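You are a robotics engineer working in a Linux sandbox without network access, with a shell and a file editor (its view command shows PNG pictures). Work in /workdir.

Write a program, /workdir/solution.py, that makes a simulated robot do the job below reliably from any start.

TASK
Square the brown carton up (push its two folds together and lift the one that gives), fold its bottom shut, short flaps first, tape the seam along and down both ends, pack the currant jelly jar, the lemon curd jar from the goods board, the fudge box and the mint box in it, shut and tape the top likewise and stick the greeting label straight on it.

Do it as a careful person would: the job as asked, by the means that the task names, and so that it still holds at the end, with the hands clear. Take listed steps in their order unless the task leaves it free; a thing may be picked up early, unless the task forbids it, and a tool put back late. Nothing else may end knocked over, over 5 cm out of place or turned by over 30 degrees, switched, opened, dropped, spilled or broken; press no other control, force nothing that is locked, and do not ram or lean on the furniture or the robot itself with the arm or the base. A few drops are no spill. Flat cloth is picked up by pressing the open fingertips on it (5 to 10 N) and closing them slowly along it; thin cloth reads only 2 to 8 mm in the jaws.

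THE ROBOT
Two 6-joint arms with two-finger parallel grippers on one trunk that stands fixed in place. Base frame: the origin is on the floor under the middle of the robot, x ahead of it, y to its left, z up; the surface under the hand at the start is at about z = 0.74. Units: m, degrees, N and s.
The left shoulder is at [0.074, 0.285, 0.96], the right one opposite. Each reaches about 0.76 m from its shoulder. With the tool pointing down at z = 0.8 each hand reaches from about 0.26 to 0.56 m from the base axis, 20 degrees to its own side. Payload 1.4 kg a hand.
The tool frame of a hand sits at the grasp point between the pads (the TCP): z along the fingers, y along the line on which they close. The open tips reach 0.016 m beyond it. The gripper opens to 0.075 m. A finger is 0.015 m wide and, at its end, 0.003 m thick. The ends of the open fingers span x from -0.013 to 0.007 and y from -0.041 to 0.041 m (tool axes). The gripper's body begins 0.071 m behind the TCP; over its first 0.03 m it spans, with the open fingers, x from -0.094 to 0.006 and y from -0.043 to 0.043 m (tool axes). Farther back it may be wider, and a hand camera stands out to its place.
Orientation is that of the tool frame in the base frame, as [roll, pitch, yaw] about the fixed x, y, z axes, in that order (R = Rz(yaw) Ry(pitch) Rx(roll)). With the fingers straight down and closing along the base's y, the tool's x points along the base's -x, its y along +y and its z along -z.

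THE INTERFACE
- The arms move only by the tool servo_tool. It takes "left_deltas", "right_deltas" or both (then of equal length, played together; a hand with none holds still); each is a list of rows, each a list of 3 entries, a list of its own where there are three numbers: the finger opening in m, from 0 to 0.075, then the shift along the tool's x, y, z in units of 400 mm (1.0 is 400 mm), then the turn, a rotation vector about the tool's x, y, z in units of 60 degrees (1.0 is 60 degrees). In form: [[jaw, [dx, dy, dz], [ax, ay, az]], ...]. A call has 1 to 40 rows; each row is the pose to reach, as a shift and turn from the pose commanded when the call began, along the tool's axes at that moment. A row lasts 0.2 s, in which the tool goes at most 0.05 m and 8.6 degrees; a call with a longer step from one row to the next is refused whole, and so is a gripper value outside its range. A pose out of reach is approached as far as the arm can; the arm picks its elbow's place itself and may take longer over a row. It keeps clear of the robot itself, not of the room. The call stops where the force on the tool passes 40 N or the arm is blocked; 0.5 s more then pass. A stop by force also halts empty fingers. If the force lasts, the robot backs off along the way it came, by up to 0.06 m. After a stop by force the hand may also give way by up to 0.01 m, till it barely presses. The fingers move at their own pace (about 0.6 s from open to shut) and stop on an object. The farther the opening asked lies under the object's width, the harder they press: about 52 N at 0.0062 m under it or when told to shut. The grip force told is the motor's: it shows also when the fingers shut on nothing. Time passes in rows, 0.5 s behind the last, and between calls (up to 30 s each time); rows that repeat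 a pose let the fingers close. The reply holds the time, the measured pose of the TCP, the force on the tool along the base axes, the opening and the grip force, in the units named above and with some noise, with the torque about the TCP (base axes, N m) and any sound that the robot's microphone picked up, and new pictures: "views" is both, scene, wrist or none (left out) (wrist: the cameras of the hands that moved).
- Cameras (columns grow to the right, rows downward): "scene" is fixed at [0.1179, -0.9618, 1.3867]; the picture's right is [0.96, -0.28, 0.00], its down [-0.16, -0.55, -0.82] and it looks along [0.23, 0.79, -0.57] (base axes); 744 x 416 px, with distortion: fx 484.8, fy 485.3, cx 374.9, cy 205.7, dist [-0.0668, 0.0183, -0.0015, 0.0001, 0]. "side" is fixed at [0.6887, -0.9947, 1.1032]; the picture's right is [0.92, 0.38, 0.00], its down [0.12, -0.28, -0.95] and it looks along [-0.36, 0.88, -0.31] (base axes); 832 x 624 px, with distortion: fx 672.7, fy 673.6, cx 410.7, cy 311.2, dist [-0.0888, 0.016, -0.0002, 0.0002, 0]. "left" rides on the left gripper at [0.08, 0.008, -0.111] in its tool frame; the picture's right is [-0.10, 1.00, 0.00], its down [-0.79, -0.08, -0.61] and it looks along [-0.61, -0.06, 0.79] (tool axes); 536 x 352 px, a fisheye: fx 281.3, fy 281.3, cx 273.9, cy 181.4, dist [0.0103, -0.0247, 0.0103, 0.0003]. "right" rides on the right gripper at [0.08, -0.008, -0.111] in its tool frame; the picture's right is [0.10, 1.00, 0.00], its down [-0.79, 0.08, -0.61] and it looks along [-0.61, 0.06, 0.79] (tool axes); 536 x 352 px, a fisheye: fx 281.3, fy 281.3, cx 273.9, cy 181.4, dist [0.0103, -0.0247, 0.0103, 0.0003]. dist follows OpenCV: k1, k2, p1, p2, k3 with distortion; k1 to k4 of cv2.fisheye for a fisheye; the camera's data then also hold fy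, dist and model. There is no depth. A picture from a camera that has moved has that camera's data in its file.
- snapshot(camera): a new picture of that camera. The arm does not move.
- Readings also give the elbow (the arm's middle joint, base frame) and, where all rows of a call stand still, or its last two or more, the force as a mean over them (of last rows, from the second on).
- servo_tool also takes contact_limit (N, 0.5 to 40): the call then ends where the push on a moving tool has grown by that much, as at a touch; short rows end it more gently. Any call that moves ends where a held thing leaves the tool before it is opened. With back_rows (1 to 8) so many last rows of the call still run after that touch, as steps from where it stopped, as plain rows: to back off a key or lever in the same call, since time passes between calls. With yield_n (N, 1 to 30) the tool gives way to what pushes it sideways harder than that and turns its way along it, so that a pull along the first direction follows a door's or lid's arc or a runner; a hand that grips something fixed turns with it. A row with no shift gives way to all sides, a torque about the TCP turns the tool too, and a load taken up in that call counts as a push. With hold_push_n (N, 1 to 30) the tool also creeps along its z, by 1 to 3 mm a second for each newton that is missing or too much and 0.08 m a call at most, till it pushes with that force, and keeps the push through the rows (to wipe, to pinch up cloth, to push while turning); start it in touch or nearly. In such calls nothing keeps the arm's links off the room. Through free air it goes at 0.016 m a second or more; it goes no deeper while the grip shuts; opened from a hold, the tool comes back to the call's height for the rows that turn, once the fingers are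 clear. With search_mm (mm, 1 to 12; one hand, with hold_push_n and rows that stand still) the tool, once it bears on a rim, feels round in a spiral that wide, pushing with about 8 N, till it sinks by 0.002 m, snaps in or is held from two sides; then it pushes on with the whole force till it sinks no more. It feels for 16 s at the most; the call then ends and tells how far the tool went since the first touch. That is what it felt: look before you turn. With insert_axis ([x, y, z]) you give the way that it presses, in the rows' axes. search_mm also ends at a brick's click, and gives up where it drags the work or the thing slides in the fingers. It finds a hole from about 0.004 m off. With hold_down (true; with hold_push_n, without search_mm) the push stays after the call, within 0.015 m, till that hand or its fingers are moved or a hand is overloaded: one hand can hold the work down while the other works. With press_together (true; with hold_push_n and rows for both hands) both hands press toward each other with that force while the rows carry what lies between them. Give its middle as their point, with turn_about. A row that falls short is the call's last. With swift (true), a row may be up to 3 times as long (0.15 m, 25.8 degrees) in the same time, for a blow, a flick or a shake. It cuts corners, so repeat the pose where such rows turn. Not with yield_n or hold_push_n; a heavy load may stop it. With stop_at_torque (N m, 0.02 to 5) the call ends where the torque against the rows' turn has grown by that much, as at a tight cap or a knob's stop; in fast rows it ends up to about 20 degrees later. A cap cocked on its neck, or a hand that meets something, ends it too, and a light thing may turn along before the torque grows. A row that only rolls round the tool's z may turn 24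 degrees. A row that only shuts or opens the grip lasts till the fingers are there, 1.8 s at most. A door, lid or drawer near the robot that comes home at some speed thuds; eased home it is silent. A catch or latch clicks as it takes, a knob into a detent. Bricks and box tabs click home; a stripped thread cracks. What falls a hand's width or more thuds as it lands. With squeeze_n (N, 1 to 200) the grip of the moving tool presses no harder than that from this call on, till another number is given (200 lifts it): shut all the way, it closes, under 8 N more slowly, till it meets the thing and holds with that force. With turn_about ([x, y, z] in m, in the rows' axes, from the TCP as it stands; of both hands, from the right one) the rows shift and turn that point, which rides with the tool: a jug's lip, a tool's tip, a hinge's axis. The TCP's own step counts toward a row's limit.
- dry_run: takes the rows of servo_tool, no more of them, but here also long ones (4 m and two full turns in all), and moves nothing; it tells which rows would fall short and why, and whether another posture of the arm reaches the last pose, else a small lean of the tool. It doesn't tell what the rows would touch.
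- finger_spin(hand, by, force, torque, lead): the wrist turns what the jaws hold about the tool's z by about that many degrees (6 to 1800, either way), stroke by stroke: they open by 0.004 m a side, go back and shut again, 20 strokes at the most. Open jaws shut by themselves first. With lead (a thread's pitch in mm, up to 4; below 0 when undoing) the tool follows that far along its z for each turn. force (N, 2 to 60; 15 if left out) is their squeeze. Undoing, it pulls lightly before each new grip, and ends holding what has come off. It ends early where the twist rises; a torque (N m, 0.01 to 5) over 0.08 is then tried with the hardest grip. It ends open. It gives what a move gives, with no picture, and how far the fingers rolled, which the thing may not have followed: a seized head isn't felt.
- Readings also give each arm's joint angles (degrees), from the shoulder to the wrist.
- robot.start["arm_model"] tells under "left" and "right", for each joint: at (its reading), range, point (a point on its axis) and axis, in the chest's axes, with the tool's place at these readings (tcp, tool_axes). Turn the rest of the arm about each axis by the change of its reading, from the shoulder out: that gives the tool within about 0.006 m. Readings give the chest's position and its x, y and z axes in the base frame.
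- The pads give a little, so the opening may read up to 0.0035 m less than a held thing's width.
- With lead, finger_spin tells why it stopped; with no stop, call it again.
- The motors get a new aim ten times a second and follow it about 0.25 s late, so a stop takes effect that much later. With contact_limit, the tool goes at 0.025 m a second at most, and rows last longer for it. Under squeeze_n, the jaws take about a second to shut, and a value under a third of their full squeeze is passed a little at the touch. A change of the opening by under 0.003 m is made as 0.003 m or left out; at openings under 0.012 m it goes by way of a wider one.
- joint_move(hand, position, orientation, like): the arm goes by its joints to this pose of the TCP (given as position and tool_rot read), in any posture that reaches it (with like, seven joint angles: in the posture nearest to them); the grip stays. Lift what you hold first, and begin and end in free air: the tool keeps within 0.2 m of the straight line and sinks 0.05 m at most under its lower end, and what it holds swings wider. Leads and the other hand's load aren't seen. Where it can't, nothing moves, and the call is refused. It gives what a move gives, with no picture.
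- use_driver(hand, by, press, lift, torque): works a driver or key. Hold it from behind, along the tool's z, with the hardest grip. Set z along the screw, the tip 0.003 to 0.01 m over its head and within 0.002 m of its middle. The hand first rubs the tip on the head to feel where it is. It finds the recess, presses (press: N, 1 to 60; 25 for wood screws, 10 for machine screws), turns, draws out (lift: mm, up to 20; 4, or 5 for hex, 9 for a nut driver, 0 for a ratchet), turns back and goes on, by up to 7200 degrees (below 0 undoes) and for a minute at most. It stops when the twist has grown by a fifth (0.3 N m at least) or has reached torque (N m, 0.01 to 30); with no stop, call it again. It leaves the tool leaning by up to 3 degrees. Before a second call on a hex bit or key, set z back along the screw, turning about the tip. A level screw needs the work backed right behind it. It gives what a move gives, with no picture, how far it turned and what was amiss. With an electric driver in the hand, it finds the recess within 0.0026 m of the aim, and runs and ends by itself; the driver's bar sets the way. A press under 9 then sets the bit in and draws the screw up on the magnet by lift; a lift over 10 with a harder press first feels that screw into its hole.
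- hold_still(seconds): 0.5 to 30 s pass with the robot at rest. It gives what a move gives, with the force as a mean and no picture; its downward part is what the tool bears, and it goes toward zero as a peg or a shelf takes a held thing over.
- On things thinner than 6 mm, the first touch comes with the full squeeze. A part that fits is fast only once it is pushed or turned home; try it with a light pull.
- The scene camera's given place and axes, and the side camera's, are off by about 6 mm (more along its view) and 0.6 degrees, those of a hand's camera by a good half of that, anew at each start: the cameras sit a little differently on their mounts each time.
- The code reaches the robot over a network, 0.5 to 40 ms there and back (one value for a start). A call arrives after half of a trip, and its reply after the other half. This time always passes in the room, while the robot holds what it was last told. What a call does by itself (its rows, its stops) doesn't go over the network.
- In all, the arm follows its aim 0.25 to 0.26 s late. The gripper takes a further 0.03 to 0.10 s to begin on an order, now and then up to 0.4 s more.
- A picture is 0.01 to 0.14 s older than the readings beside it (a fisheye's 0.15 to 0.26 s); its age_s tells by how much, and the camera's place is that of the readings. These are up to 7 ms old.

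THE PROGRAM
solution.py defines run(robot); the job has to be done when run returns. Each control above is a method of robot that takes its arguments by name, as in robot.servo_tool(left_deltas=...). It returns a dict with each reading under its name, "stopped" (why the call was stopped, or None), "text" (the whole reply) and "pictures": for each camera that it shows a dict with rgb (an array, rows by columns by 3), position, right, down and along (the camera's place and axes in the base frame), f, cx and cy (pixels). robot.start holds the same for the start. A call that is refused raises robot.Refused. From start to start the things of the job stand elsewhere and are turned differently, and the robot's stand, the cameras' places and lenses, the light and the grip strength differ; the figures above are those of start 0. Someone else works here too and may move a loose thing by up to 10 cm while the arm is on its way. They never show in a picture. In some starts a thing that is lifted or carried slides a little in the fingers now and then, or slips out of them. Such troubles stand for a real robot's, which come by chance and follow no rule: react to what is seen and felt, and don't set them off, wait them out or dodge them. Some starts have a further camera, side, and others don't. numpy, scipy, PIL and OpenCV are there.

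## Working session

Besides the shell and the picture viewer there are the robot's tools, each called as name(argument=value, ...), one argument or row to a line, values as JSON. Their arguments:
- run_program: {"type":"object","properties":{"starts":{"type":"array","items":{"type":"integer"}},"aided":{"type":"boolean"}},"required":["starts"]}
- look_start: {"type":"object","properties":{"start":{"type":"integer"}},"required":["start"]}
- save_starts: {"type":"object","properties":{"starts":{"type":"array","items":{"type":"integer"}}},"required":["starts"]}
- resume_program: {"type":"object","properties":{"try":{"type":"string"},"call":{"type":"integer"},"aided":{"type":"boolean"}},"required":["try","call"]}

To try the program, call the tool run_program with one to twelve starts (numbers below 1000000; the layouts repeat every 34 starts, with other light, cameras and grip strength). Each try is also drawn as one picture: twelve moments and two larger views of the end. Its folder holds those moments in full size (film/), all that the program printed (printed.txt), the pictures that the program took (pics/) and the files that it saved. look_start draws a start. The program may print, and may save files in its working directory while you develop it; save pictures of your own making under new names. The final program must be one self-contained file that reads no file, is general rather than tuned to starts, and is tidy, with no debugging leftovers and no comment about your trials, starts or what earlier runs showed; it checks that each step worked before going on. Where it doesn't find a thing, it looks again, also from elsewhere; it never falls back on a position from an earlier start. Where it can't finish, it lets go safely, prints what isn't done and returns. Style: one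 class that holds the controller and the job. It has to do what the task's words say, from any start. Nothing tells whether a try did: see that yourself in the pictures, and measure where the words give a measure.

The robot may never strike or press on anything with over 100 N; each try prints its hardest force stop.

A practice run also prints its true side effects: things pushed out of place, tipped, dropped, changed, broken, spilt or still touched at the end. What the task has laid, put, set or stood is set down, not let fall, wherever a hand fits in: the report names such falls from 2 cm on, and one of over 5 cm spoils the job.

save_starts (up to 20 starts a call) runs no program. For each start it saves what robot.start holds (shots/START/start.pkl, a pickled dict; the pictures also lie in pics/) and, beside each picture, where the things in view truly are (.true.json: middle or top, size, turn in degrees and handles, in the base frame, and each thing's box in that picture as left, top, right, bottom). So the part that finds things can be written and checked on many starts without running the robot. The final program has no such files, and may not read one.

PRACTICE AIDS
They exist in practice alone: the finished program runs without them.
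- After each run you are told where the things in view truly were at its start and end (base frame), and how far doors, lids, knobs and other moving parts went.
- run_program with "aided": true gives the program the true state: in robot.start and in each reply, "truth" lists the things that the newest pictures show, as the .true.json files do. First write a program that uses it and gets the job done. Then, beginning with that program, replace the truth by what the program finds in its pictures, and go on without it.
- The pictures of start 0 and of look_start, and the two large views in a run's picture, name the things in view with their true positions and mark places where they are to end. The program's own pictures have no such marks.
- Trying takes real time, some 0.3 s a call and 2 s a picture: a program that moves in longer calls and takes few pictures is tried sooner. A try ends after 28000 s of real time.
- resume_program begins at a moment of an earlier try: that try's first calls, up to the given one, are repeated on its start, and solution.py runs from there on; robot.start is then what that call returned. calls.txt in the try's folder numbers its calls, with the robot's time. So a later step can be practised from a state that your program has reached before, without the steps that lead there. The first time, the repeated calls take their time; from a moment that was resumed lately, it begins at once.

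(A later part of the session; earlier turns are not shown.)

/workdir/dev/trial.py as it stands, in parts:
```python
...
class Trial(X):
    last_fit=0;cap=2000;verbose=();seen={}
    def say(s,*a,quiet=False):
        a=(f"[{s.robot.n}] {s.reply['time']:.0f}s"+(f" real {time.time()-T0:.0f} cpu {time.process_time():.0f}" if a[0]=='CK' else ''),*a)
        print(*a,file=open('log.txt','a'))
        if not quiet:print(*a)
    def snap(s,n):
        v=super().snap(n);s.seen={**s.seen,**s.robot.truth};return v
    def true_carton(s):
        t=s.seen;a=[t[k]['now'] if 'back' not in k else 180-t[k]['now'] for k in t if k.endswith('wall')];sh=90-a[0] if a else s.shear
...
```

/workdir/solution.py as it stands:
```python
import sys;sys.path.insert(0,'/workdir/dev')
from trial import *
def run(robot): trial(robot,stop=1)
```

run_program(
  starts=[69,36,39,72],
  aided=true,
)

```text
start 69: the program ran to its end; ended at 142 s after 70 calls; force stops 0; side effects: none; picture: runs/090_start69/film.png
truly, at the start (base frame, m): currant jelly jar middle [0.531, 0.016, 0.784], turned -179.0 degrees; brown carton inside top [0.418, -0.169, 0.818], turned -98.0 degrees; lemon curd jar middle [0.441, 0.014, 0.784], turned -179.0 degrees; fudge box middle [0.529, 0.111, 0.769], turned -179.0 degrees; mint box middle [0.439, 0.109, 0.769], turned -179.0 degrees; greeting label middle [0.646, 0.109, 0.815], turned -83.0 degrees; brown carton left bottom flap middle [0.383, -0.134, 0.748], turned to 0.0 degrees (shut 90.0, open 0.0); brown carton front bottom flap middle [0.375, -0.163, 0.742], turned to 0.0 degrees (shut 90.0, open 0.0); brown carton left wall middle [0.467, -0.145, 0.748], turned to 2.0 degrees (shut 90.0, open 0.0); brown carton back bottom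 flap middle [0.354, -0.312, 0.751], turned to 0.0 degrees (shut 90.0, open 0.0); brown carton right bottom flap middle [0.354, -0.342, 0.744], turned to -0.0 degrees (shut 90.0, open 0.0); brown carton back wall middle [0.442, -0.324, 0.751], turned to 178.0 degrees (shut 90.0, open 0.0); brown carton left top flap middle [0.551, -0.157, 0.748], turned to 0.0 degrees (shut 90.0, open 0.0); brown carton front top flap middle [0.551, -0.187, 0.742], turned to 0.0 degrees (shut 90.0, open 0.0); brown carton right wall middle [0.438, -0.354, 0.744], turned to 2.0 degrees (shut 90.0, open 0.0); goods board middle [0.485, 0.062, 0.744], turned -179.0 degrees
truly, at the end (base frame, m): brown carton middle [0.509, -0.194, 0.742], turned -86.0 degrees; currant jelly jar middle [0.531, 0.017, 0.784], turned -178.0 degrees; brown carton inside top [0.465, -0.198, 0.819], turned -86.0 degrees; lemon curd jar middle [0.441, 0.014, 0.784], turned -179.0 degrees; fudge box middle [0.529, 0.111, 0.769], turned -179.0 degrees; mint box middle [0.439, 0.109, 0.769], turned -179.0 degrees; greeting label middle [0.646, 0.109, 0.815], turned -83.0 degrees; brown carton back bottom flap middle [0.424, -0.242, 0.891], turned to -1.2 degrees (shut 90.0, open 0.0); brown carton back wall middle [0.512, -0.235, 0.89], turned to 105.9 degrees (shut 90.0, open 0.0); brown carton left bottom flap middle [0.418, -0.115, 0.816], turned to 0.4 degrees (shut 90.0, open 0.0); brown carton right bottom flap middle [0.434, -0.326, 0.815], turned to 1.5 degrees (shut 90.0, open 0.0); brown carton left wall middle [0.503, -0.108, 0.816], turned to 74.1 degrees (shut 90.0, open 0.0); brown carton right wall middle [0.518, -0.321, 0.815], turned to 74.1 degrees (shut 90.0, open 0.0); brown carton back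 top flap middle [0.601, -0.228, 0.89], turned to 0.0 degrees (shut 90.0, open 0.0); brown carton front bottom flap middle [0.42, -0.201, 0.742], turned to -0.1 degrees (shut 90.0, open 0.0); brown carton left top flap middle [0.587, -0.102, 0.816], turned to 0.0 degrees (shut 90.0, open 0.0)
truly, parts that move: brown carton left bottom flap turns from 90 (shut) to 0 (open) degrees: 0 at the start, 0 to 0.4 on the way, 0.4 at the end; brown carton front bottom flap turns from 90 (shut) to 0 (open) degrees: 0 at the start, -1.8 to 1.7 on the way, -0.1 at the end; brown carton left wall turns from 90 (shut) to 0 (open) degrees: 2 at the start, 2 to 134 on the way, 74.1 at the end; brown carton back bottom flap turns from 90 (shut) to 0 (open) degrees: 0 at the start, -1.2 to 0 on the way, -1.2 at the end; brown carton right bottom flap turns from 90 (shut) to 0 (open) degrees: -0 at the start, -0 to 6.3 on the way, 1.5 at the end; brown carton back wall turns from 90 (shut) to 0 (open) degrees: 178 at the start, 46 to 178 on the way, 105.9 at the end; brown carton left top flap turns from 90 (shut) to 0 (open) degrees: 0 at the start, 0 to 0 on the way, 0 at the end; brown carton front top flap turns from 90 (shut) to 0 (open) degrees: 0 at the start, 0 to 0.6 on the way, 0.6 at the end
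[29] 36s flat [451 -245 746] -97 err [-2 4 -0] [-0 0 0] shear 88/88 fit 0.00 
[41] 94s drag(2) [510 -267 746] -83 err [-1 5 -0] [-0 -0 0] shear 88/88 fit 0.46 
[70] 142s pin_and_swing(2) [509 -211 816] -85 err [-2 3 0] [0 -0 1] shear 15/16 fit 0.56

start 36: the program ran to its end; ended at 115 s after 58 calls; force stops 0; side effects: none; picture: runs/090_start36/film.png
truly, at the start (base frame, m): brown carton middle [0.469, -0.221, 0.742], turned -98.0 degrees; currant jelly jar middle [0.504, 0.144, 0.784], turned -90.0 degrees; brown carton inside top [0.425, -0.214, 0.818], turned -98.0 degrees; lemon curd jar middle [0.503, 0.054, 0.784], turned -90.0 degrees; fudge box middle [0.409, 0.144, 0.769], turned -90.0 degrees; mint box middle [0.408, 0.054, 0.769], turned -90.0 degrees; greeting label middle [0.635, 0.065, 0.815], turned -111.0 degrees; brown carton left bottom flap middle [0.389, -0.178, 0.748], turned to 0.0 degrees (shut 90.0, open 0.0); brown carton front bottom flap middle [0.381, -0.207, 0.742], turned to 0.0 degrees (shut 90.0, open 0.0); brown carton left wall middle [0.473, -0.191, 0.748], turned to 2.0 degrees (shut 90.0, open 0.0); brown carton back bottom flap middle [0.359, -0.356, 0.751], turned to 0.0 degrees (shut 90.0, open 0.0); brown carton right bottom flap middle [0.358, -0.386, 0.744], turned to -0.0 degrees (shut 90.0, open 0.0); brown carton left top flap middle [0.557, -0.203, 0.748], turned to 0.0 degrees (shut 90.0, open 0.0); brown carton back wall middle [0.447, -0.369, 0.751], turned to 178.0 degrees (shut 90.0, open 0.0); brown carton front top flap middle [0.557, -0.234, 0.742], turned to 0.0 degrees (shut 90.0, open 0.0); goods board middle [0.456, 0.099, 0.744], turned -90.0 degrees
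truly, at the end (base frame, m): brown carton middle [0.471, -0.22, 0.742], turned -99.0 degrees; currant jelly jar middle [0.504, 0.144, 0.784], turned -90.0 degrees; brown carton inside top [0.427, -0.213, 0.818], turned -99.0 degrees; lemon curd jar middle [0.503, 0.054, 0.784], turned -90.0 degrees; fudge box middle [0.409, 0.144, 0.769], turned -90.0 degrees; mint box middle [0.408, 0.054, 0.769], turned -90.0 degrees; greeting label middle [0.635, 0.065, 0.815], turned -111.0 degrees; brown carton back bottom flap middle [0.378, -0.243, 0.892], turned to -1.3 degrees (shut 90.0, open 0.0); brown carton back wall middle [0.465, -0.257, 0.891], turned to 104.3 degrees (shut 90.0, open 0.0); brown carton left bottom flap middle [0.402, -0.12, 0.817], turned to 0.8 degrees (shut 90.0, open 0.0); brown carton left wall middle [0.486, -0.133, 0.817], turned to 75.7 degrees (shut 90.0, open 0.0); brown carton right bottom flap middle [0.368, -0.33, 0.816], turned to 1.4 degrees (shut 90.0, open 0.0); brown carton right wall middle [0.451, -0.344, 0.816], turned to 75.7 degrees (shut 90.0, open 0.0); brown carton back top flap middle [0.553, -0.271, 0.891], turned to 0.0 degrees (shut 90.0, open 0.0); brown carton left top flap middle [0.569, -0.147, 0.817], turned to 0.0 degrees (shut 90.0, open 0.0); brown carton right top flap middle [0.535, -0.358, 0.816], turned to 0.0 degrees (shut 90.0, open 0.0)
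truly, parts that move: brown carton left bottom flap turns from 90 (shut) to 0 (open) degrees: 0 at the start, 0 to 1.4 on the way, 0.8 at the end; brown carton front bottom flap turns from 90 (shut) to 0 (open) degrees: 0 at the start, -0.8 to 1.6 on the way, -0 at the end; brown carton left wall turns from 90 (shut) to 0 (open) degrees: 2 at the start, 2 to 135 on the way, 75.7 at the end; brown carton back bottom flap turns from 90 (shut) to 0 (open) degrees: 0 at the start, -1.6 to 0 on the way, -1.3 at the end; brown carton right bottom flap turns from 90 (shut) to 0 (open) degrees: -0 at the start, -0 to 5.4 on the way, 1.4 at the end; brown carton left top flap turns from 90 (shut) to 0 (open) degrees: 0 at the start, 0 to 0 on the way, 0 at the end; brown carton back wall turns from 90 (shut) to 0 (open) degrees: 178 at the start, 45 to 178 on the way, 104.3 at the end; brown carton front top flap turns from 90 (shut) to 0 (open) degrees: 0 at the start, 0 to 0.2 on the way, 0.2 at the end
[29] 37s flat [453 -291 746] -98 err [-4 3 -0] [-0 0 1] shear 88/88 fit 0.00 
[58] 115s pin_and_swing(2) [464 -237 816] -99 err [-4 2 -1] [-0 0 1] shear 15/14 fit 0.65

start 39: the program ran to its end; ended at 111 s after 57 calls; force stops 0; side effects: none; picture: runs/090_start39/film.png
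truly, at the start (base frame, m): brown carton middle [0.472, -0.186, 0.742], turned -101.0 degrees; currant jelly jar middle [0.401, 0.062, 0.784], turned 115.0 degrees; brown carton inside top [0.429, -0.177, 0.818], turned -101.0 degrees; lemon curd jar middle [0.363, 0.144, 0.784], turned 115.0 degrees; fudge box middle [0.487, 0.102, 0.769], turned 115.0 degrees; mint box middle [0.449, 0.184, 0.769], turned 115.0 degrees; greeting label middle [0.596, 0.1, 0.815], turned -92.0 degrees; brown carton left bottom flap middle [0.395, -0.14, 0.748], turned to 0.0 degrees (shut 90.0, open 0.0); brown carton front bottom flap middle [0.385, -0.169, 0.742], turned to 0.0 degrees (shut 90.0, open 0.0); brown carton back bottom flap middle [0.356, -0.316, 0.751], turned to 0.0 degrees (shut 90.0, open 0.0); brown carton left wall middle [0.478, -0.157, 0.748], turned to 2.0 degrees (shut 90.0, open 0.0); brown carton right bottom flap middle [0.353, -0.346, 0.744], turned to -0.0 degrees (shut 90.0, open 0.0); brown carton back wall middle [0.443, -0.333, 0.751], turned to 178.0 degrees (shut 90.0, open 0.0); brown carton right wall middle [0.437, -0.363, 0.744], turned to 2.0 degrees (shut 90.0, open 0.0); brown carton left top flap middle [0.562, -0.174, 0.748], turned to 0.0 degrees (shut 90.0, open 0.0); brown carton front top flap middle [0.559, -0.204, 0.742], turned to 0.0 degrees (shut 90.0, open 0.0)
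truly, at the end (base frame, m): brown carton middle [0.477, -0.187, 0.742], turned -102.0 degrees; currant jelly jar middle [0.401, 0.062, 0.784], turned 115.0 degrees; brown carton inside top [0.433, -0.178, 0.818], turned -102.0 degrees; lemon curd jar middle [0.363, 0.144, 0.784], turned 115.0 degrees; fudge box middle [0.487, 0.102, 0.769], turned 115.0 degrees; mint box middle [0.449, 0.184, 0.769], turned 115.0 degrees; greeting label middle [0.596, 0.1, 0.815], turned -92.0 degrees; brown carton back bottom flap middle [0.382, -0.211, 0.889], turned to 0.2 degrees (shut 90.0, open 0.0); brown carton back wall middle [0.469, -0.229, 0.889], turned to 106.8 degrees (shut 90.0, open 0.0); brown carton left bottom flap middle [0.411, -0.086, 0.816], turned to 0.0 degrees (shut 90.0, open 0.0); brown carton right bottom flap middle [0.368, -0.296, 0.815], turned to -1.5 degrees (shut 90.0, open 0.0); brown carton right wall middle [0.451, -0.313, 0.815], turned to 73.2 degrees (shut 90.0, open 0.0); brown carton back top flap middle [0.556, -0.247, 0.889], turned to 0.0 degrees (shut 90.0, open 0.0); brown carton left wall middle [0.494, -0.103, 0.816], turned to 73.2 degrees (shut 90.0, open 0.0); brown carton right top flap middle [0.535, -0.33, 0.815], turned to -0.0 degrees (shut 90.0, open 0.0); brown carton front bottom flap middle [0.39, -0.169, 0.742], turned to -0.1 degrees (shut 90.0, open 0.0)
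truly, parts that move: brown carton left bottom flap turns from 90 (shut) to 0 (open) degrees: 0 at the start, 0 to 0 on the way, 0 at the end; brown carton front bottom flap turns from 90 (shut) to 0 (open) degrees: 0 at the start, -0.2 to 1 on the way, -0.1 at the end; brown carton back bottom flap turns from 90 (shut) to 0 (open) degrees: 0 at the start, -1.4 to 0.3 on the way, 0.2 at the end; brown carton left wall turns from 90 (shut) to 0 (open) degrees: 2 at the start, 2 to 134.2 on the way, 73.2 at the end; brown carton right bottom flap turns from 90 (shut) to 0 (open) degrees: -0 at the start, -1.5 to 5.6 on the way, -1.5 at the end; brown carton back wall turns from 90 (shut) to 0 (open) degrees: 178 at the start, 45.8 to 178 on the way, 106.8 at the end; brown carton right wall turns from 90 (shut) to 0 (open) degrees: 2 at the start, 2 to 134.2 on the way, 73.2 at the end; brown carton left top flap turns from 90 (shut) to 0 (open) degrees: 0 at the start, 0 to 0 on the way, 0 at the end
[29] 36s flat [458 -258 746] -101 err [0 2 -0] [-0 0 0] shear 88/88 fit 0.00 
[57] 111s pin_and_swing(2) [473 -206 815] -101 err [-0 2 -0] [0 -0 0] shear 17/17 fit 0.69

start 72: the program ran to its end; ended at 134 s after 69 calls; force stops 0; side effects: none; picture: runs/090_start72/film.png
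truly, at the start (base frame, m): brown carton middle [0.413, -0.193, 0.742], turned -105.0 degrees; currant jelly jar middle [0.348, 0.045, 0.784], turned 136.0 degrees; brown carton inside top [0.37, -0.181, 0.818], turned -105.0 degrees; lemon curd jar middle [0.283, 0.108, 0.784], turned 136.0 degrees; fudge box middle [0.414, 0.113, 0.769], turned 136.0 degrees; mint box middle [0.349, 0.176, 0.769], turned 136.0 degrees; greeting label middle [0.586, 0.091, 0.815], turned -100.0 degrees; brown carton left bottom flap middle [0.339, -0.141, 0.748], turned to 0.0 degrees (shut 90.0, open 0.0); brown carton front bottom flap middle [0.327, -0.169, 0.742], turned to 0.0 degrees (shut 90.0, open 0.0); brown carton left wall middle [0.421, -0.164, 0.748], turned to 2.0 degrees (shut 90.0, open 0.0); goods board middle [0.348, 0.11, 0.744], turned 136.0 degrees; brown carton back bottom flap middle [0.287, -0.314, 0.751], turned to 0.0 degrees (shut 90.0, open 0.0); brown carton back wall middle [0.373, -0.337, 0.751], turned to 178.0 degrees (shut 90.0, open 0.0); brown carton right bottom flap middle [0.283, -0.344, 0.744], turned to -0.0 degrees (shut 90.0, open 0.0); brown carton left top flap middle [0.503, -0.186, 0.748], turned to 0.0 degrees (shut 90.0, open 0.0); brown carton front top flap middle [0.498, -0.216, 0.742], turned to 0.0 degrees (shut 90.0, open 0.0)
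truly, at the end (base frame, m): brown carton middle [0.431, -0.197, 0.742], turned -113.0 degrees; currant jelly jar middle [0.348, 0.045, 0.784], turned 136.0 degrees; brown carton inside top [0.39, -0.18, 0.818], turned -113.0 degrees; lemon curd jar middle [0.283, 0.108, 0.784], turned 136.0 degrees; fudge box middle [0.414, 0.113, 0.769], turned 136.0 degrees; mint box middle [0.349, 0.176, 0.769], turned 136.0 degrees; greeting label middle [0.586, 0.091, 0.815], turned -100.0 degrees; brown carton back bottom flap middle [0.334, -0.197, 0.891], turned to -0.8 degrees (shut 90.0, open 0.0); brown carton back wall middle [0.416, -0.232, 0.891], turned to 104.7 degrees (shut 90.0, open 0.0); brown carton left bottom flap middle [0.388, -0.083, 0.817], turned to 0.3 degrees (shut 90.0, open 0.0); brown carton right bottom flap middle [0.303, -0.278, 0.816], turned to 1.5 degrees (shut 90.0, open 0.0); brown carton right wall middle [0.381, -0.313, 0.816], turned to 75.3 degrees (shut 90.0, open 0.0); brown carton back top flap middle [0.497, -0.267, 0.89], turned to 0.5 degrees (shut 90.0, open 0.0); brown carton left wall middle [0.466, -0.117, 0.817], turned to 75.3 degrees (shut 90.0, open 0.0); brown carton right top flap middle [0.459, -0.347, 0.816], turned to -0.1 degrees (shut 90.0, open 0.0); brown carton front bottom flap middle [0.349, -0.162, 0.742], turned to -0.1 degrees (shut 90.0, open 0.0)
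truly, parts that move: brown carton left bottom flap turns from 90 (shut) to 0 (open) degrees: 0 at the start, 0 to 0.4 on the way, 0.3 at the end; brown carton front bottom flap turns from 90 (shut) to 0 (open) degrees: 0 at the start, -0.9 to 0.3 on the way, -0.1 at the end; brown carton left wall turns from 90 (shut) to 0 (open) degrees: 2 at the start, 2 to 135 on the way, 75.3 at the end; brown carton back bottom flap turns from 90 (shut) to 0 (open) degrees: 0 at the start, -1.7 to 0 on the way, -0.8 at the end; brown carton back wall turns from 90 (shut) to 0 (open) degrees: 178 at the start, 45 to 178 on the way, 104.7 at the end; brown carton right bottom flap turns from 90 (shut) to 0 (open) degrees: -0 at the start, -0 to 5.1 on the way, 1.5 at the end; brown carton left top flap turns from 90 (shut) to 0 (open) degrees: 0 at the start, 0 to 0 on the way, 0 at the end; brown carton front top flap turns from 90 (shut) to 0 (open) degrees: 0 at the start, 0 to 0.4 on the way, 0.4 at the end
[29] 36s flat [396 -265 746] -105 err [3 -1 -0] [0 0 0] shear 88/88 fit 0.00 
[41] 86s drag(2) [397 -267 746] -113 err [2 -1 -0] [-0 0 -0] shear 88/88 fit 0.50 
[69] 134s pin_and_swing(2) [426 -216 816] -113 err [3 -1 -0] [0 -0 1] shear 15/15 fit 0.57
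```

```bash
cd /workdir; sed -i 's/cap=2000/cap=2300/' dev/trial.py; echo "import sys;sys.path.insert(0,'/workdir/dev')
from trial import *
def run(robot): trial(robot)" > solution.py
```

```text
(no output)
```

run_program(
  starts=[71,75,79,80],
  aided=true,
)

```text
start 71: the program ran to its end; ended at 1681 s after 751 calls; force stops 0; side effects: none; picture: runs/091_start71/film.png
truly, at the start (base frame, m): brown carton middle [0.469, -0.156, 0.742], turned -86.0 degrees; currant jelly jar middle [0.5, 0.061, 0.784], turned 170.0 degrees; brown carton inside top [0.425, -0.159, 0.818], turned -86.0 degrees; lemon curd jar middle [0.411, 0.077, 0.784], turned 170.0 degrees; fudge box middle [0.516, 0.155, 0.769], turned 170.0 degrees; mint box middle [0.427, 0.17, 0.769], turned 170.0 degrees; greeting label middle [0.71, 0.081, 0.815], turned -79.0 degrees; brown carton left bottom flap middle [0.382, -0.132, 0.748], turned to 0.0 degrees (shut 90.0, open 0.0); brown carton front bottom flap middle [0.38, -0.162, 0.742], turned to 0.0 degrees (shut 90.0, open 0.0); brown carton back bottom flap middle [0.391, -0.312, 0.751], turned to 0.0 degrees (shut 90.0, open 0.0); brown carton left wall middle [0.467, -0.126, 0.748], turned to 2.0 degrees (shut 90.0, open 0.0); brown carton right bottom flap middle [0.397, -0.341, 0.744], turned to -0.0 degrees (shut 90.0, open 0.0); brown carton back wall middle [0.479, -0.305, 0.751], turned to 178.0 degrees (shut 90.0, open 0.0); brown carton right wall middle [0.482, -0.336, 0.744], turned to 2.0 degrees (shut 90.0, open 0.0); brown carton left top flap middle [0.552, -0.12, 0.748], turned to 0.0 degrees (shut 90.0, open 0.0); brown carton front top flap middle [0.558, -0.15, 0.742], turned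 to 0.0 degrees (shut 90.0, open 0.0)
truly, at the end (base frame, m): brown carton middle [0.388, -0.252, 0.792], turned 131.0 degrees; currant jelly jar middle [0.492, -0.254, 0.783], turned 100.0 degrees; brown carton inside top [0.446, -0.201, 0.748], turned 131.0 degrees; lemon curd jar middle [0.416, -0.234, 0.781], turned 64.0 degrees; fudge box middle [0.431, -0.122, 0.768], turned 40.0 degrees; greeting label middle [0.422, -0.223, 0.845], turned -139.0 degrees; brown carton front top flap middle [0.417, -0.226, 0.843], turned to 90.0 degrees (shut 90.0, open 0.0); brown carton left top flap middle [0.49, -0.252, 0.839], turned to 89.7 degrees (shut 90.0, open 0.0); red tape gun middle [0.546, -0.518, 0.769], turned -5.0 degrees; brown carton left wall middle [0.516, -0.281, 0.792], turned to 89.3 degrees (shut 90.0, open 0.0); brown carton front bottom flap middle [0.417, -0.226, 0.742], turned to 90.0 degrees (shut 90.0, open 0.0); brown carton left bottom flap middle [0.49, -0.252, 0.745], turned to 89.7 degrees (shut 90.0, open 0.0); brown carton back top flap middle [0.474, -0.174, 0.843], turned to 90.0 degrees (shut 90.0, open 0.0); brown carton right top flap middle [0.4, -0.148, 0.839], turned to 89.7 degrees (shut 90.0, open 0.0); brown carton right wall middle [0.375, -0.12, 0.792], turned to 89.3 degrees (shut 90.0, open 0.0); brown carton back bottom flap middle [0.474, -0.174, 0.742], turned to 90.0 degrees (shut 90.0, open 0.0)
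truly, parts that move: brown carton left bottom flap turns from 90 (shut) to 0 (open) degrees: 0 at the start, -4.2 to 130 on the way, 89.7 at the end; brown carton front bottom flap turns from 90 (shut) to 0 (open) degrees: 0 at the start, -12.6 to 90.3 on the way, 90 at the end; brown carton back bottom flap turns from 90 (shut) to 0 (open) degrees: 0 at the start, -0.6 to 90.3 on the way, 90 at the end; brown carton left wall turns from 90 (shut) to 0 (open) degrees: 2 at the start, 2 to 134.5 on the way, 89.3 at the end; brown carton right bottom flap turns from 90 (shut) to 0 (open) degrees: -0 at the start, -1.5 to 133.4 on the way, 89.7 at the end; brown carton back wall turns from 90 (shut) to 0 (open) degrees: 178 at the start, 45.5 to 178 on the way, 90.7 at the end; brown carton right wall turns from 90 (shut) to 0 (open) degrees: 2 at the start, 2 to 134.5 on the way, 89.3 at the end; brown carton left top flap turns from 90 (shut) to 0 (open) degrees: 0 at the start, 0 to 106.7 on the way, 89.7 at the end
[29] 36s flat [478 -231 746] -86 err [4 -1 -0] [-0 -0 0] shear 88/88 fit 0.00 
[58] 114s pin_and_swing(2) [477 -177 816] -86 err [4 -2 0] [0 0 0] shear 15/16 fit 0.68 
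[75] 158s carry(2) [435 -185 867] 139 err [4 -1 1] [0 -0 0] shear 12/13 fit 0.66 
[159] 403s fold(5) [438 -166 867] 130 err [5 -3 1] [0 -0 -0] shear 4/2 fit 0.50 bl84/88 br84/88 bf45/40 bb44/45
[173] 442s shove(2) [422 -186 867] 137 err [6 1 1] [0 -0 2] shear 4/2 fit 0.38 bl84/88 br84/88 bf45/40 bb44/45
[223] 537s tape_wall:2000 l[406 -162 923] e[-0 0 -1] o1/0 r0 w0.0 r[487 -267 853] e[0 -1 0] o34/8 r0 w21.9 STOP None
[223] 537s TROUBLE taping its bottom RuntimeError('the hands were stopped at the carton') ['<lambda>:2376', 'tape:2078', 'lay_tape:2038', 'tape_wall:2000', '<genexpr>:2000', 'stamp:1978', 'bear:1968']
[239] 575s recover(2) [412 -180 867] 136 err [6 -2 1] [0 -0 1] shear 4/2 fit 0.49 bl90/90 br90/90 bf90/90 bb90/90
[314] 722s tape(5) [410 -178 867] 136 err [5 -0 1] [0 -0 1] shear 4/2 fit 0.41 bl90/90 br90/90 bf90/90 bb90/90
[327] 758s shove(2) [435 -193 867] 118 err [5 -3 1] [0 -0 -0] shear 4/2 fit 0.51 bl90/90 br90/90 bf90/90 bb90/90
[342] 792s turn_over(2) [468 -176 818] 118 err [4 1 -0] [0 0 -0] shear 4/2 fit 0.51 
[356] 819s turn_over(2) [497 -161 793] 116 err [5 -1 0] [-0 0 0] shear 4/2 fit 0.46 
[370] 858s shove(2) [447 -195 793] 130 err [2 2 0] [-0 0 -0] shear 4/2 fit 0.54 
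[403] 930s found currant jelly jar [492 -252] err [4 -1] 0
[426] 981s found lemon curd jar [416 -231] err [1 1] 0
[451] 1038s lower_in(1) [444 -201 793] 130 err [0 -4 0] [-0 0 -1] shear 4/2 fit 0.42 
[463] 1064s found fudge box [436 -118] err [5 0] 0
[503] 1142s found mint box [389 -166] err [4 -0] 0
[582] 1370s TROUBLE taping its top RuntimeError('the flaps do not go down') ['<lambda>:2380', 'tape:2077', 'tack:2017']
[598] 1398s recover(2) [449 -200 793] 131 err [3 0 0] [-0 0 -0] shear 2/1 fit 0.64 tl84/87 tr84/87 tf48/47 tb48/47
[646] 1487s gauge n352 hub [-0 0 -2] turn 1.0 roller [-0 0 -3] truth centre[-5 0 4] handle[-131 -26 32]
[676] 1544s gauge n352 hub [1 -1 2] turn -1.0 roller [1 -1 3] truth centre[-7 -2 4] handle[-135 -25 33]
[691] 1576s tape(5) [450 -201 793] 131 err [4 -1 0] [-0 0 -0] shear 2/1 fit 0.49 tl90/90 tr90/90 tf90/90 tb90/90
[749] 1677s found tape gun [587 -514] err [7 0] 1

start 75: the program ran to its end; ended at 1517 s after 679 calls; force stops 0; side effects: none; picture: runs/091_start75/film.png
truly, at the start (base frame, m): brown carton middle [0.533, -0.124, 0.742], turned -99.0 degrees; currant jelly jar middle [0.409, 0.085, 0.784], turned 100.0 degrees; brown carton inside top [0.489, -0.117, 0.818], turned -99.0 degrees; lemon curd jar middle [0.394, 0.174, 0.784], turned 100.0 degrees; fudge box middle [0.503, 0.101, 0.769], turned 100.0 degrees; mint box middle [0.488, 0.19, 0.769], turned 100.0 degrees; greeting label middle [0.707, 0.126, 0.815], turned -83.0 degrees; brown carton front bottom flap middle [0.445, -0.111, 0.742], turned to 0.0 degrees (shut 90.0, open 0.0); brown carton left bottom flap middle [0.454, -0.081, 0.748], turned to 0.0 degrees (shut 90.0, open 0.0); brown carton back bottom flap middle [0.423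, -0.259, 0.751], turned to 0.0 degrees (shut 90.0, open 0.0); brown carton right bottom flap middle [0.422, -0.289, 0.744], turned to -0.0 degrees (shut 90.0, open 0.0); brown carton left wall middle [0.538, -0.094, 0.748], turned to 2.0 degrees (shut 90.0, open 0.0); brown carton back wall middle [0.51, -0.272, 0.751], turned to 178.0 degrees (shut 90.0, open 0.0); brown carton right wall middle [0.506, -0.302, 0.744], turned to 2.0 degrees (shut 90.0, open 0.0); goods board middle [0.448, 0.138, 0.744], turned 100.0 degrees; brown carton left top flap middle [0.621, -0.107, 0.748], turned to 0.0 degrees (shut 90.0, open 0.0)
truly, at the end (base frame, m): brown carton middle [0.391, -0.252, 0.792], turned 131.0 degrees; currant jelly jar middle [0.524, -0.214, 0.783], turned 52.0 degrees; brown carton inside top [0.449, -0.202, 0.748], turned 131.0 degrees; lemon curd jar middle [0.482, -0.166, 0.779], turned -121.0 degrees; fudge box middle [0.435, -0.12, 0.768], turned -140.0 degrees; mint box middle [0.394, -0.168, 0.768], turned 42.0 degrees; greeting label middle [0.424, -0.222, 0.845], turned -139.0 degrees; brown carton front top flap middle [0.42, -0.227, 0.843], turned to 90.1 degrees (shut 90.0, open 0.0); brown carton left top flap middle [0.493, -0.253, 0.839], turned to 89.8 degrees (shut 90.0, open 0.0); brown carton left wall middle [0.518, -0.282, 0.792], turned to 89.2 degrees (shut 90.0, open 0.0); red tape gun middle [0.574, -0.467, 0.769], turned -2.0 degrees; brown carton front bottom flap middle [0.42, -0.227, 0.742], turned to 90.0 degrees (shut 90.0, open 0.0); brown carton left bottom flap middle [0.493, -0.253, 0.745], turned to 89.7 degrees (shut 90.0, open 0.0); brown carton back top flap middle [0.477, -0.175, 0.843], turned to 90.0 degrees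 (shut 90.0, open 0.0); brown carton right top flap middle [0.404, -0.149, 0.839], turned to 89.8 degrees (shut 90.0, open 0.0); goods board middle [0.448, 0.138, 0.744], turned 100.0 degrees
truly, parts that move: brown carton front bottom flap turns from 90 (shut) to 0 (open) degrees: 0 at the start, -14.9 to 90.3 on the way, 90 at the end; brown carton left bottom flap turns from 90 (shut) to 0 (open) degrees: 0 at the start, -10.8 to 130.2 on the way, 89.7 at the end; brown carton back bottom flap turns from 90 (shut) to 0 (open) degrees: 0 at the start, -1.4 to 90.3 on the way, 90 at the end; brown carton right bottom flap turns from 90 (shut) to 0 (open) degrees: -0 at the start, -2.1 to 131.3 on the way, 89.7 at the end; brown carton left wall turns from 90 (shut) to 0 (open) degrees: 2 at the start, 2 to 133.3 on the way, 89.2 at the end; brown carton back wall turns from 90 (shut) to 0 (open) degrees: 178 at the start, 46.7 to 178 on the way, 90.8 at the end; brown carton right wall turns from 90 (shut) to 0 (open) degrees: 2 at the start, 2 to 133.3 on the way, 89.2 at the end; brown carton left top flap turns from 90 (shut) to 0 (open) degrees: 0 at the start, 0 to 106.4 on the way, 89.8 at the end
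[29] 37s flat [522 -195 746] -98 err [-0 3 -0] [-0 0 0] shear 88/88 fit 0.00 
[58] 114s pin_and_swing(2) [533 -145 815] -99 err [-1 2 -0] [-0 0 0] shear 17/18 fit 0.59 
[72] 155s carry(2) [456 -145 867] 140 err [-1 3 1] [0 -0 0] shear 14/15 fit 0.68 
[147] 378s shove(2) [439 -157 867] 138 err [-0 3 1] [0 -0 0] shear 2/2 fit 0.55 bl84/88 br84/88 bf44/40 bb44/45
[176] 439s gauge n276 hub [2 1 -5] turn 3.0 roller [2 1 -10] truth centre[-1 3 1] handle[-129 -22 28]
[209] 491s gauge n276 hub [-1 1 -2] turn 1.0 roller [-1 1 -3] truth centre[-1 2 2] handle[-127 -23 28]
[239] 546s gauge n276 hub [7 -1 3] turn -2.0 roller [7 -1 7] truth centre[-1 0 0] handle[-129 -22 29]
[249] 570s tape(2) [440 -157 867] 138 err [1 3 1] [0 -0 1] shear 2/1 fit 0.50 bl90/90 br90/90 bf90/90 bb90/90
[263] 599s shove(2) [445 -183 867] 120 err [-2 2 1] [0 -0 0] shear 2/1 fit 0.54 bl90/90 br90/90 bf90/90 bb90/90
[279] 633s turn_over(2) [477 -166 818] 120 err [-1 3 -0] [0 -0 -0] shear 2/1 fit 0.68 
[295] 660s turn_over(2) [503 -149 793] 119 err [-2 3 0] [-0 0 -0] shear 2/1 fit 0.58 
[308] 704s shove(2) [446 -196 793] 130 err [-1 2 -0] [-0 0 0] shear 2/1 fit 0.65 
[329] 752s found currant jelly jar [486 -255] err [0 2] 0
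[365] 828s found lemon curd jar [418 -224] err [-4 4] 0
[401] 909s found fudge box [432 -116] err [-0 3] 0
[435] 982s found mint box [390 -168] err [-1 1] 1
[531] 1253s shove(2) [448 -198 793] 131 err [-1 3 0] [0 -0 0] shear 2/1 fit 0.64 tl84/87 tr84/87 tf45/44 tb42/41
[574] 1335s gauge n284 hub [-1 1 -2] turn 1.0 roller [-1 1 -3] truth centre[-0 3 2] handle[-126 -22 29]
[604] 1390s gauge n284 hub [1 -1 2] turn -1.0 roller [1 -1 3] truth centre[-1 1 0] handle[-128 -23 30]
[619] 1417s tape(5) [447 -198 793] 131 err [-2 3 1] [-0 -0 -0] shear 2/1 fit 0.56 tl90/90 tr90/90 tf90/90 tb90/90
[677] 1513s found tape gun [610 -456] err [3 6] 1

start 79: the program ran to its end; ended at 1610 s after 756 calls; force stops 0; side effects: none; picture: runs/091_start79/film.png
truly, at the start (base frame, m): brown carton middle [0.473, -0.178, 0.742], turned -63.0 degrees; currant jelly jar middle [0.451, 0.036, 0.784], turned 97.0 degrees; brown carton inside top [0.434, -0.198, 0.818], turned -63.0 degrees; lemon curd jar middle [0.441, 0.125, 0.784], turned 97.0 degrees; fudge box middle [0.546, 0.047, 0.769], turned 97.0 degrees; mint box middle [0.536, 0.136, 0.769], turned 97.0 degrees; greeting label middle [0.66, 0.023, 0.815], turned -72.0 degrees; brown carton left bottom flap middle [0.384, -0.19, 0.748], turned to 0.0 degrees (shut 90.0, open 0.0); brown carton front bottom flap middle [0.394, -0.218, 0.742], turned to 0.0 degrees (shut 90.0, open 0.0); brown carton left wall middle [0.46, -0.151, 0.748], turned to 2.0 degrees (shut 90.0, open 0.0); brown carton left top flap middle [0.536, -0.113, 0.748], turned to 0.0 degrees (shut 90.0, open 0.0); brown carton back bottom flap middle [0.462, -0.352, 0.751], turned to 0.0 degrees (shut 90.0, open 0.0); brown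 carton front top flap middle [0.553, -0.138, 0.742], turned to 0.0 degrees (shut 90.0, open 0.0); brown carton back wall middle [0.541, -0.312, 0.751], turned to 178.0 degrees (shut 90.0, open 0.0); brown carton right bottom flap middle [0.479, -0.377, 0.744], turned to -0.0 degrees (shut 90.0, open 0.0); goods board middle [0.493, 0.086, 0.744], turned 97.0 degrees
truly, at the end (base frame, m): brown carton middle [0.511, -0.163, 0.792], turned -51.0 degrees; currant jelly jar middle [0.492, -0.268, 0.783], turned 66.0 degrees; brown carton inside top [0.451, -0.21, 0.748], turned -51.0 degrees; lemon curd jar middle [0.424, -0.241, 0.781], turned 66.0 degrees; fudge box middle [0.442, -0.134, 0.768], turned 35.0 degrees; mint box middle [0.392, -0.181, 0.768], turned 38.0 degrees; greeting label middle [0.427, -0.235, 0.845], turned -143.0 degrees; brown carton back top flap middle [0.422, -0.236, 0.843], turned to 90.0 degrees (shut 90.0, open 0.0); brown carton back wall middle [0.392, -0.26, 0.792], turned to 90.9 degrees (shut 90.0, open 0.0); brown carton right top flap middle [0.494, -0.265, 0.839], turned to 89.8 degrees (shut 90.0, open 0.0); brown carton right wall middle [0.518, -0.295, 0.792], turned to 89.1 degrees (shut 90.0, open 0.0); red tape gun middle [0.591, -0.576, 0.769], turned 1.0 degrees; brown carton back bottom flap middle [0.422, -0.236, 0.742], turned to 90.0 degrees (shut 90.0, open 0.0); brown carton right bottom flap middle [0.494, -0.265, 0.745], turned to 89.7 degrees (shut 90.0, open 0.0); brown carton front top flap middle [0.481, -0.186, 0.843], turned to 90.1 degrees (shut 90.0, open 0.0); brown carton left top flap middle [0.409, -0.157, 0.839], turned to 89.8 degrees (shut 90.0, open 0.0)
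truly, parts that move: brown carton left bottom flap turns from 90 (shut) to 0 (open) degrees: 0 at the start, -1.1 to 132.9 on the way, 89.7 at the end; brown carton front bottom flap turns from 90 (shut) to 0 (open) degrees: 0 at the start, -1.6 to 90.3 on the way, 90 at the end; brown carton left wall turns from 90 (shut) to 0 (open) degrees: 2 at the start, 2 to 130.4 on the way, 89.1 at the end; brown carton left top flap turns from 90 (shut) to 0 (open) degrees: 0 at the start, -0.3 to 130 on the way, 89.8 at the end; brown carton back bottom flap turns from 90 (shut) to 0 (open) degrees: 0 at the start, -23.2 to 90.3 on the way, 90 at the end; brown carton front top flap turns from 90 (shut) to 0 (open) degrees: 0 at the start, -0.9 to 90.3 on the way, 90.1 at the end; brown carton back wall turns from 90 (shut) to 0 (open) degrees: 178 at the start, 49.6 to 178 on the way, 90.9 at the end; brown carton right bottom flap turns from 90 (shut) to 0 (open) degrees: -0 at the start, -2.4 to 126.3 on the way, 89.7 at the end
[29] 36s flat [503 -247 746] -63 err [-4 -2 -0] [-0 0 0] shear 88/88 fit 0.00 
[41] 88s drag(2) [520 -251 746] -75 err [-3 -4 -0] [0 0 0] shear 88/88 fit 0.55 
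[66] 127s pin_and_swing(2) [521 -232 746] -78 err [-2 -5 -0] [0 0 1] shear 88/88 fit 0.56 
[77] 146s drag(2) [521 -267 746] -75 err [-2 -4 -0] [0 0 0] shear 88/88 fit 0.58 
[109] 197s pin_and_swing(5) [537 -241 775] -96 err [-3 -3 1] [0 0 0] shear 65/66 fit 0.63 
[135] 239s pin_and_swing(2) [545 -209 814] -99 err [-3 -5 -0] [-0 -0 0] shear 20/20 fit 0.63 
[151] 274s carry(2) [415 -199 867] -49 err [-3 -5 1] [0 -0 0] shear 21/20 fit 0.73 
[179] 360s shove(2) [424 -208 867] 127 err [-3 -3 1] [-0 -0 0] shear 4/4 fit 0.56 bl75/76 bf0/-8
[239] 532s shove(2) [422 -216 867] 132 err [-2 -4 1] [0 -0 1] shear 2/2 fit 0.47 br84/88 bl84/88 bb45/45 bf46/40
[326] 691s gauge n372 hub [-0 -1 -2] turn 1.0 roller [-0 -1 -3] truth centre[-3 -0 -6] handle[-130 -23 22]
[336] 716s tape(2) [425 -215 867] 133 err [-2 -3 1] [0 -0 0] shear 2/2 fit 0.59 br90/90 bl90/90 bb90/90 bf90/90
[350] 748s shove(2) [439 -218 867] 119 err [-3 -5 1] [0 -0 1] shear 2/2 fit 0.70 br90/90 bl90/90 bb90/90 bf90/90
[366] 783s turn_over(2) [471 -201 818] 118 err [-3 -3 0] [0 0 -0] shear 2/2 fit 0.65 
[382] 816s turn_over(2) [498 -187 793] 115 err [-4 -3 1] [0 0 -0] shear 2/2 fit 0.71 
[390] 838s pinch:2124 l[378 -126 771] e[1 -1 1] o2/0 r0 w0.0 r[515 -306 772] e[0 -0 -0] o1/0 r0 w0.0 STOP None
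[396] 849s shove(2) [448 -216 793] 128 err [-3 -4 0] [-0 -0 -0] shear 2/2 fit 0.62 
[420] 903s found currant jelly jar [486 -274] err [-4 -5] 0
[457] 977s found lemon curd jar [418 -247] err [-6 -2] 0
[499] 1064s found fudge box [439 -137] err [-4 -3] 0
[535] 1134s found mint box [388 -185] err [-5 -4] -1
[682] 1476s gauge n370 hub [-0 -1 -2] turn 1.0 roller [-0 -1 -3] truth centre[-4 -1 -5] handle[-132 -24 22]
[692] 1499s tape(2) [450 -217 793] 128 err [-3 -5 1] [-0 0 -0] shear 2/1 fit 0.46 tr90/90 tl90/90 tb90/90 tf90/90
[754] 1606s found tape gun [625 -570] err [1 -2] 1

start 80: the program ran to its end; ended at 1685 s after 747 calls; force stops 1, the hardest at 40 N; side effects: none; picture: runs/091_start80/film.png
truly, at the start (base frame, m): brown carton middle [0.466, -0.235, 0.742], turned -72.0 degrees; currant jelly jar middle [0.42, -0.006, 0.784], turned 138.0 degrees; brown carton inside top [0.424, -0.249, 0.818], turned -72.0 degrees; lemon curd jar middle [0.353, 0.054, 0.784], turned 138.0 degrees; fudge box middle [0.483, 0.064, 0.769], turned 138.0 degrees; mint box middle [0.416, 0.125, 0.769], turned 138.0 degrees; greeting label middle [0.666, 0.025, 0.815], turned -86.0 degrees; brown carton left bottom flap middle [0.376, -0.233, 0.748], turned to 0.0 degrees (shut 90.0, open 0.0); brown carton front bottom flap middle [0.382, -0.263, 0.742], turned to 0.0 degrees (shut 90.0, open 0.0); brown carton left wall middle [0.457, -0.206, 0.748], turned to 2.0 degrees (shut 90.0, open 0.0); brown carton left top flap middle [0.537, -0.179, 0.748], turned to 0.0 degrees (shut 90.0, open 0.0); goods board middle [0.418, 0.059, 0.744], turned 138.0 degrees; brown carton front top flap middle [0.55, -0.206, 0.742], turned to 0.0 degrees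 (shut 90.0, open 0.0); brown carton back bottom flap middle [0.429, -0.405, 0.751], turned to 0.0 degrees (shut 90.0, open 0.0); brown carton back wall middle [0.514, -0.377, 0.751], turned to 178.0 degrees (shut 90.0, open 0.0); brown carton right bottom flap middle [0.443, -0.432, 0.744], turned to -0.0 degrees (shut 90.0, open 0.0)
truly, at the end (base frame, m): brown carton middle [0.391, -0.259, 0.792], turned 130.0 degrees; currant jelly jar middle [0.493, -0.268, 0.783], turned 127.0 degrees; brown carton inside top [0.45, -0.21, 0.748], turned 130.0 degrees; lemon curd jar middle [0.421, -0.238, 0.781], turned 105.0 degrees; fudge box middle [0.439, -0.133, 0.768], turned 39.0 degrees; mint box middle [0.39, -0.179, 0.768], turned 39.0 degrees; greeting label middle [0.426, -0.228, 0.845], turned -141.0 degrees; brown carton front top flap middle [0.421, -0.234, 0.843], turned to 90.1 degrees (shut 90.0, open 0.0); brown carton left top flap middle [0.493, -0.262, 0.839], turned to 89.8 degrees (shut 90.0, open 0.0); red tape gun middle [0.537, -0.605, 0.769], turned -4.0 degrees; brown carton left wall middle [0.518, -0.291, 0.792], turned to 89.0 degrees (shut 90.0, open 0.0); brown carton front bottom flap middle [0.421, -0.234, 0.742], turned to 90.0 degrees (shut 90.0, open 0.0); brown carton left bottom flap middle [0.493, -0.262, 0.745], turned to 89.7 degrees (shut 90.0, open 0.0); brown carton back top flap middle [0.479, -0.183, 0.843], turned to 90.0 degrees (shut 90.0, open 0.0); brown carton right top flap middle [0.406, -0.155, 0.839], turned to 89.8 degrees (shut 90.0, open 0.0); brown carton back bottom flap middle [0.479, -0.183, 0.742], turned to 90.0 degrees (shut 90.0, open 0.0)
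truly, parts that move: brown carton left bottom flap turns from 90 (shut) to 0 (open) degrees: 0 at the start, -5.8 to 130.5 on the way, 89.7 at the end; brown carton front bottom flap turns from 90 (shut) to 0 (open) degrees: 0 at the start, -12.8 to 90.3 on the way, 90 at the end; brown carton left wall turns from 90 (shut) to 0 (open) degrees: 2 at the start, 2 to 133.4 on the way, 89 at the end; brown carton left top flap turns from 90 (shut) to 0 (open) degrees: 0 at the start, 0 to 107.1 on the way, 89.8 at the end; brown carton front top flap turns from 90 (shut) to 0 (open) degrees: 0 at the start, -3 to 90.3 on the way, 90.1 at the end; brown carton back bottom flap turns from 90 (shut) to 0 (open) degrees: 0 at the start, -8.9 to 90.3 on the way, 90 at the end; brown carton back wall turns from 90 (shut) to 0 (open) degrees: 178 at the start, 46.6 to 178 on the way, 91 at the end; brown carton right bottom flap turns from 90 (shut) to 0 (open) degrees: -0 at the start, -0 to 129.3 on the way, 89.7 at the end
[29] 36s flat [485 -303 746] -71 err [-4 3 -0] [-0 -0 0] shear 88/88 fit 0.00 
[41] 86s drag(2) [486 -306 746] -75 err [-4 0 -0] [-0 -0 0] shear 88/88 fit 0.44 
[64] 123s pin_and_swing(2) [491 -279 746] -83 err [-4 1 -0] [-0 -0 -0] shear 88/88 fit 0.46 
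[93] 174s pin_and_swing(2) [490 -225 815] -84 err [-3 1 -0] [-0 0 1] shear 17/17 fit 0.55 
[107] 217s carry(2) [428 -225 867] 134 err [-4 2 1] [0 -0 -0] shear 14/14 fit 0.70 
[142] 317s shove(7) [410 -235 867] 129 err [-20 28 1] [0 -0 3] shear 9/31 fit 0.37 bl32/12 bf0/-4
[142] 317s TROUBLE folding its bottom RuntimeError('the carton is not as it should be') ['<lambda>:2375', 'fold:1793', 'bring:1643', 'shove:2143', 'inspect:41', 'inspect:1358']
[152] 342s recover(2) [424 -257 867] 125 err [-5 6 1] [0 -0 -1] shear 27/31 fit 0.58 bl11/12 bf0/-4
[164] 379s crease:1711 r[442 -322 909] e[0 -0 0] o1/0 r0 w29.6 STOP None
[175] 412s fold(5) [435 -198 867] 106 err [-4 1 1] [-0 -0 -0] shear 11/11 fit 0.70 bl19/19
[188] 447s carry(2) [404 -239 867] 133 err [-4 1 1] [0 -0 -0] shear 12/12 fit 0.68 bl19/19
[313] 745s gauge n299 hub [3 1 -2] turn 1.0 roller [3 1 -3] truth centre[-2 4 -2] handle[-129 -21 26]
[352] 825s tape(2) [407 -223 867] 129 err [-2 1 1] [0 -0 0] shear 2/1 fit 0.58 bl90/90 br90/90 bf90/90 bb90/90
[365] 852s shove(2) [434 -224 867] 112 err [-4 2 1] [0 -0 1] shear 2/1 fit 0.49 bl90/90 br90/90 bf90/90 bb90/90
[379] 881s turn_over(2) [466 -210 818] 111 err [-4 2 -0] [0 -0 0] shear 2/1 fit 0.49 
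[387] 902s pinch:2124 l[387 -118 850] e[1 0 -0] o1/0 r0 w0.0 r[462 -331 855] e[-0 -0 0] o0/0 r0 w0.0 STOP None
[395] 915s turn_over(2) [473 -208 793] 107 err [-5 1 0] [-0 0 -2] shear 2/1 fit 0.46 
[407] 949s shove(2) [438 -225 793] 126 err [-4 1 0] [-0 0 1] shear 2/1 fit 0.51 
[425] 991s found currant jelly jar [476 -288] err [-3 1] 0
[448] 1040s found lemon curd jar [406 -254] err [-7 3] 0
[485] 1117s found fudge box [434 -149] err [-4 1] 1
[520] 1184s found mint box [379 -192] err [-6 0] 1
[599] 1412s shove(2) [446 -208 793] 130 err [-4 1 0] [0 -0 0] shear 2/1 fit 0.53 tl84/87 tr84/87 tf46/44 tb43/42
[622] 1464s gauge n312 hub [4 0 -2] turn 1.0 roller [4 0 -3] truth centre[-2 5 -4] handle[-129 -19 23]
[686] 1579s tape(5) [446 -208 793] 129 err [-4 1 0] [-0 0 -0] shear 2/1 fit 0.49 tl90/90 tr90/90 tf90/90 tb90/90
[745] 1681s found tape gun [571 -597] err [0 3] 1
```

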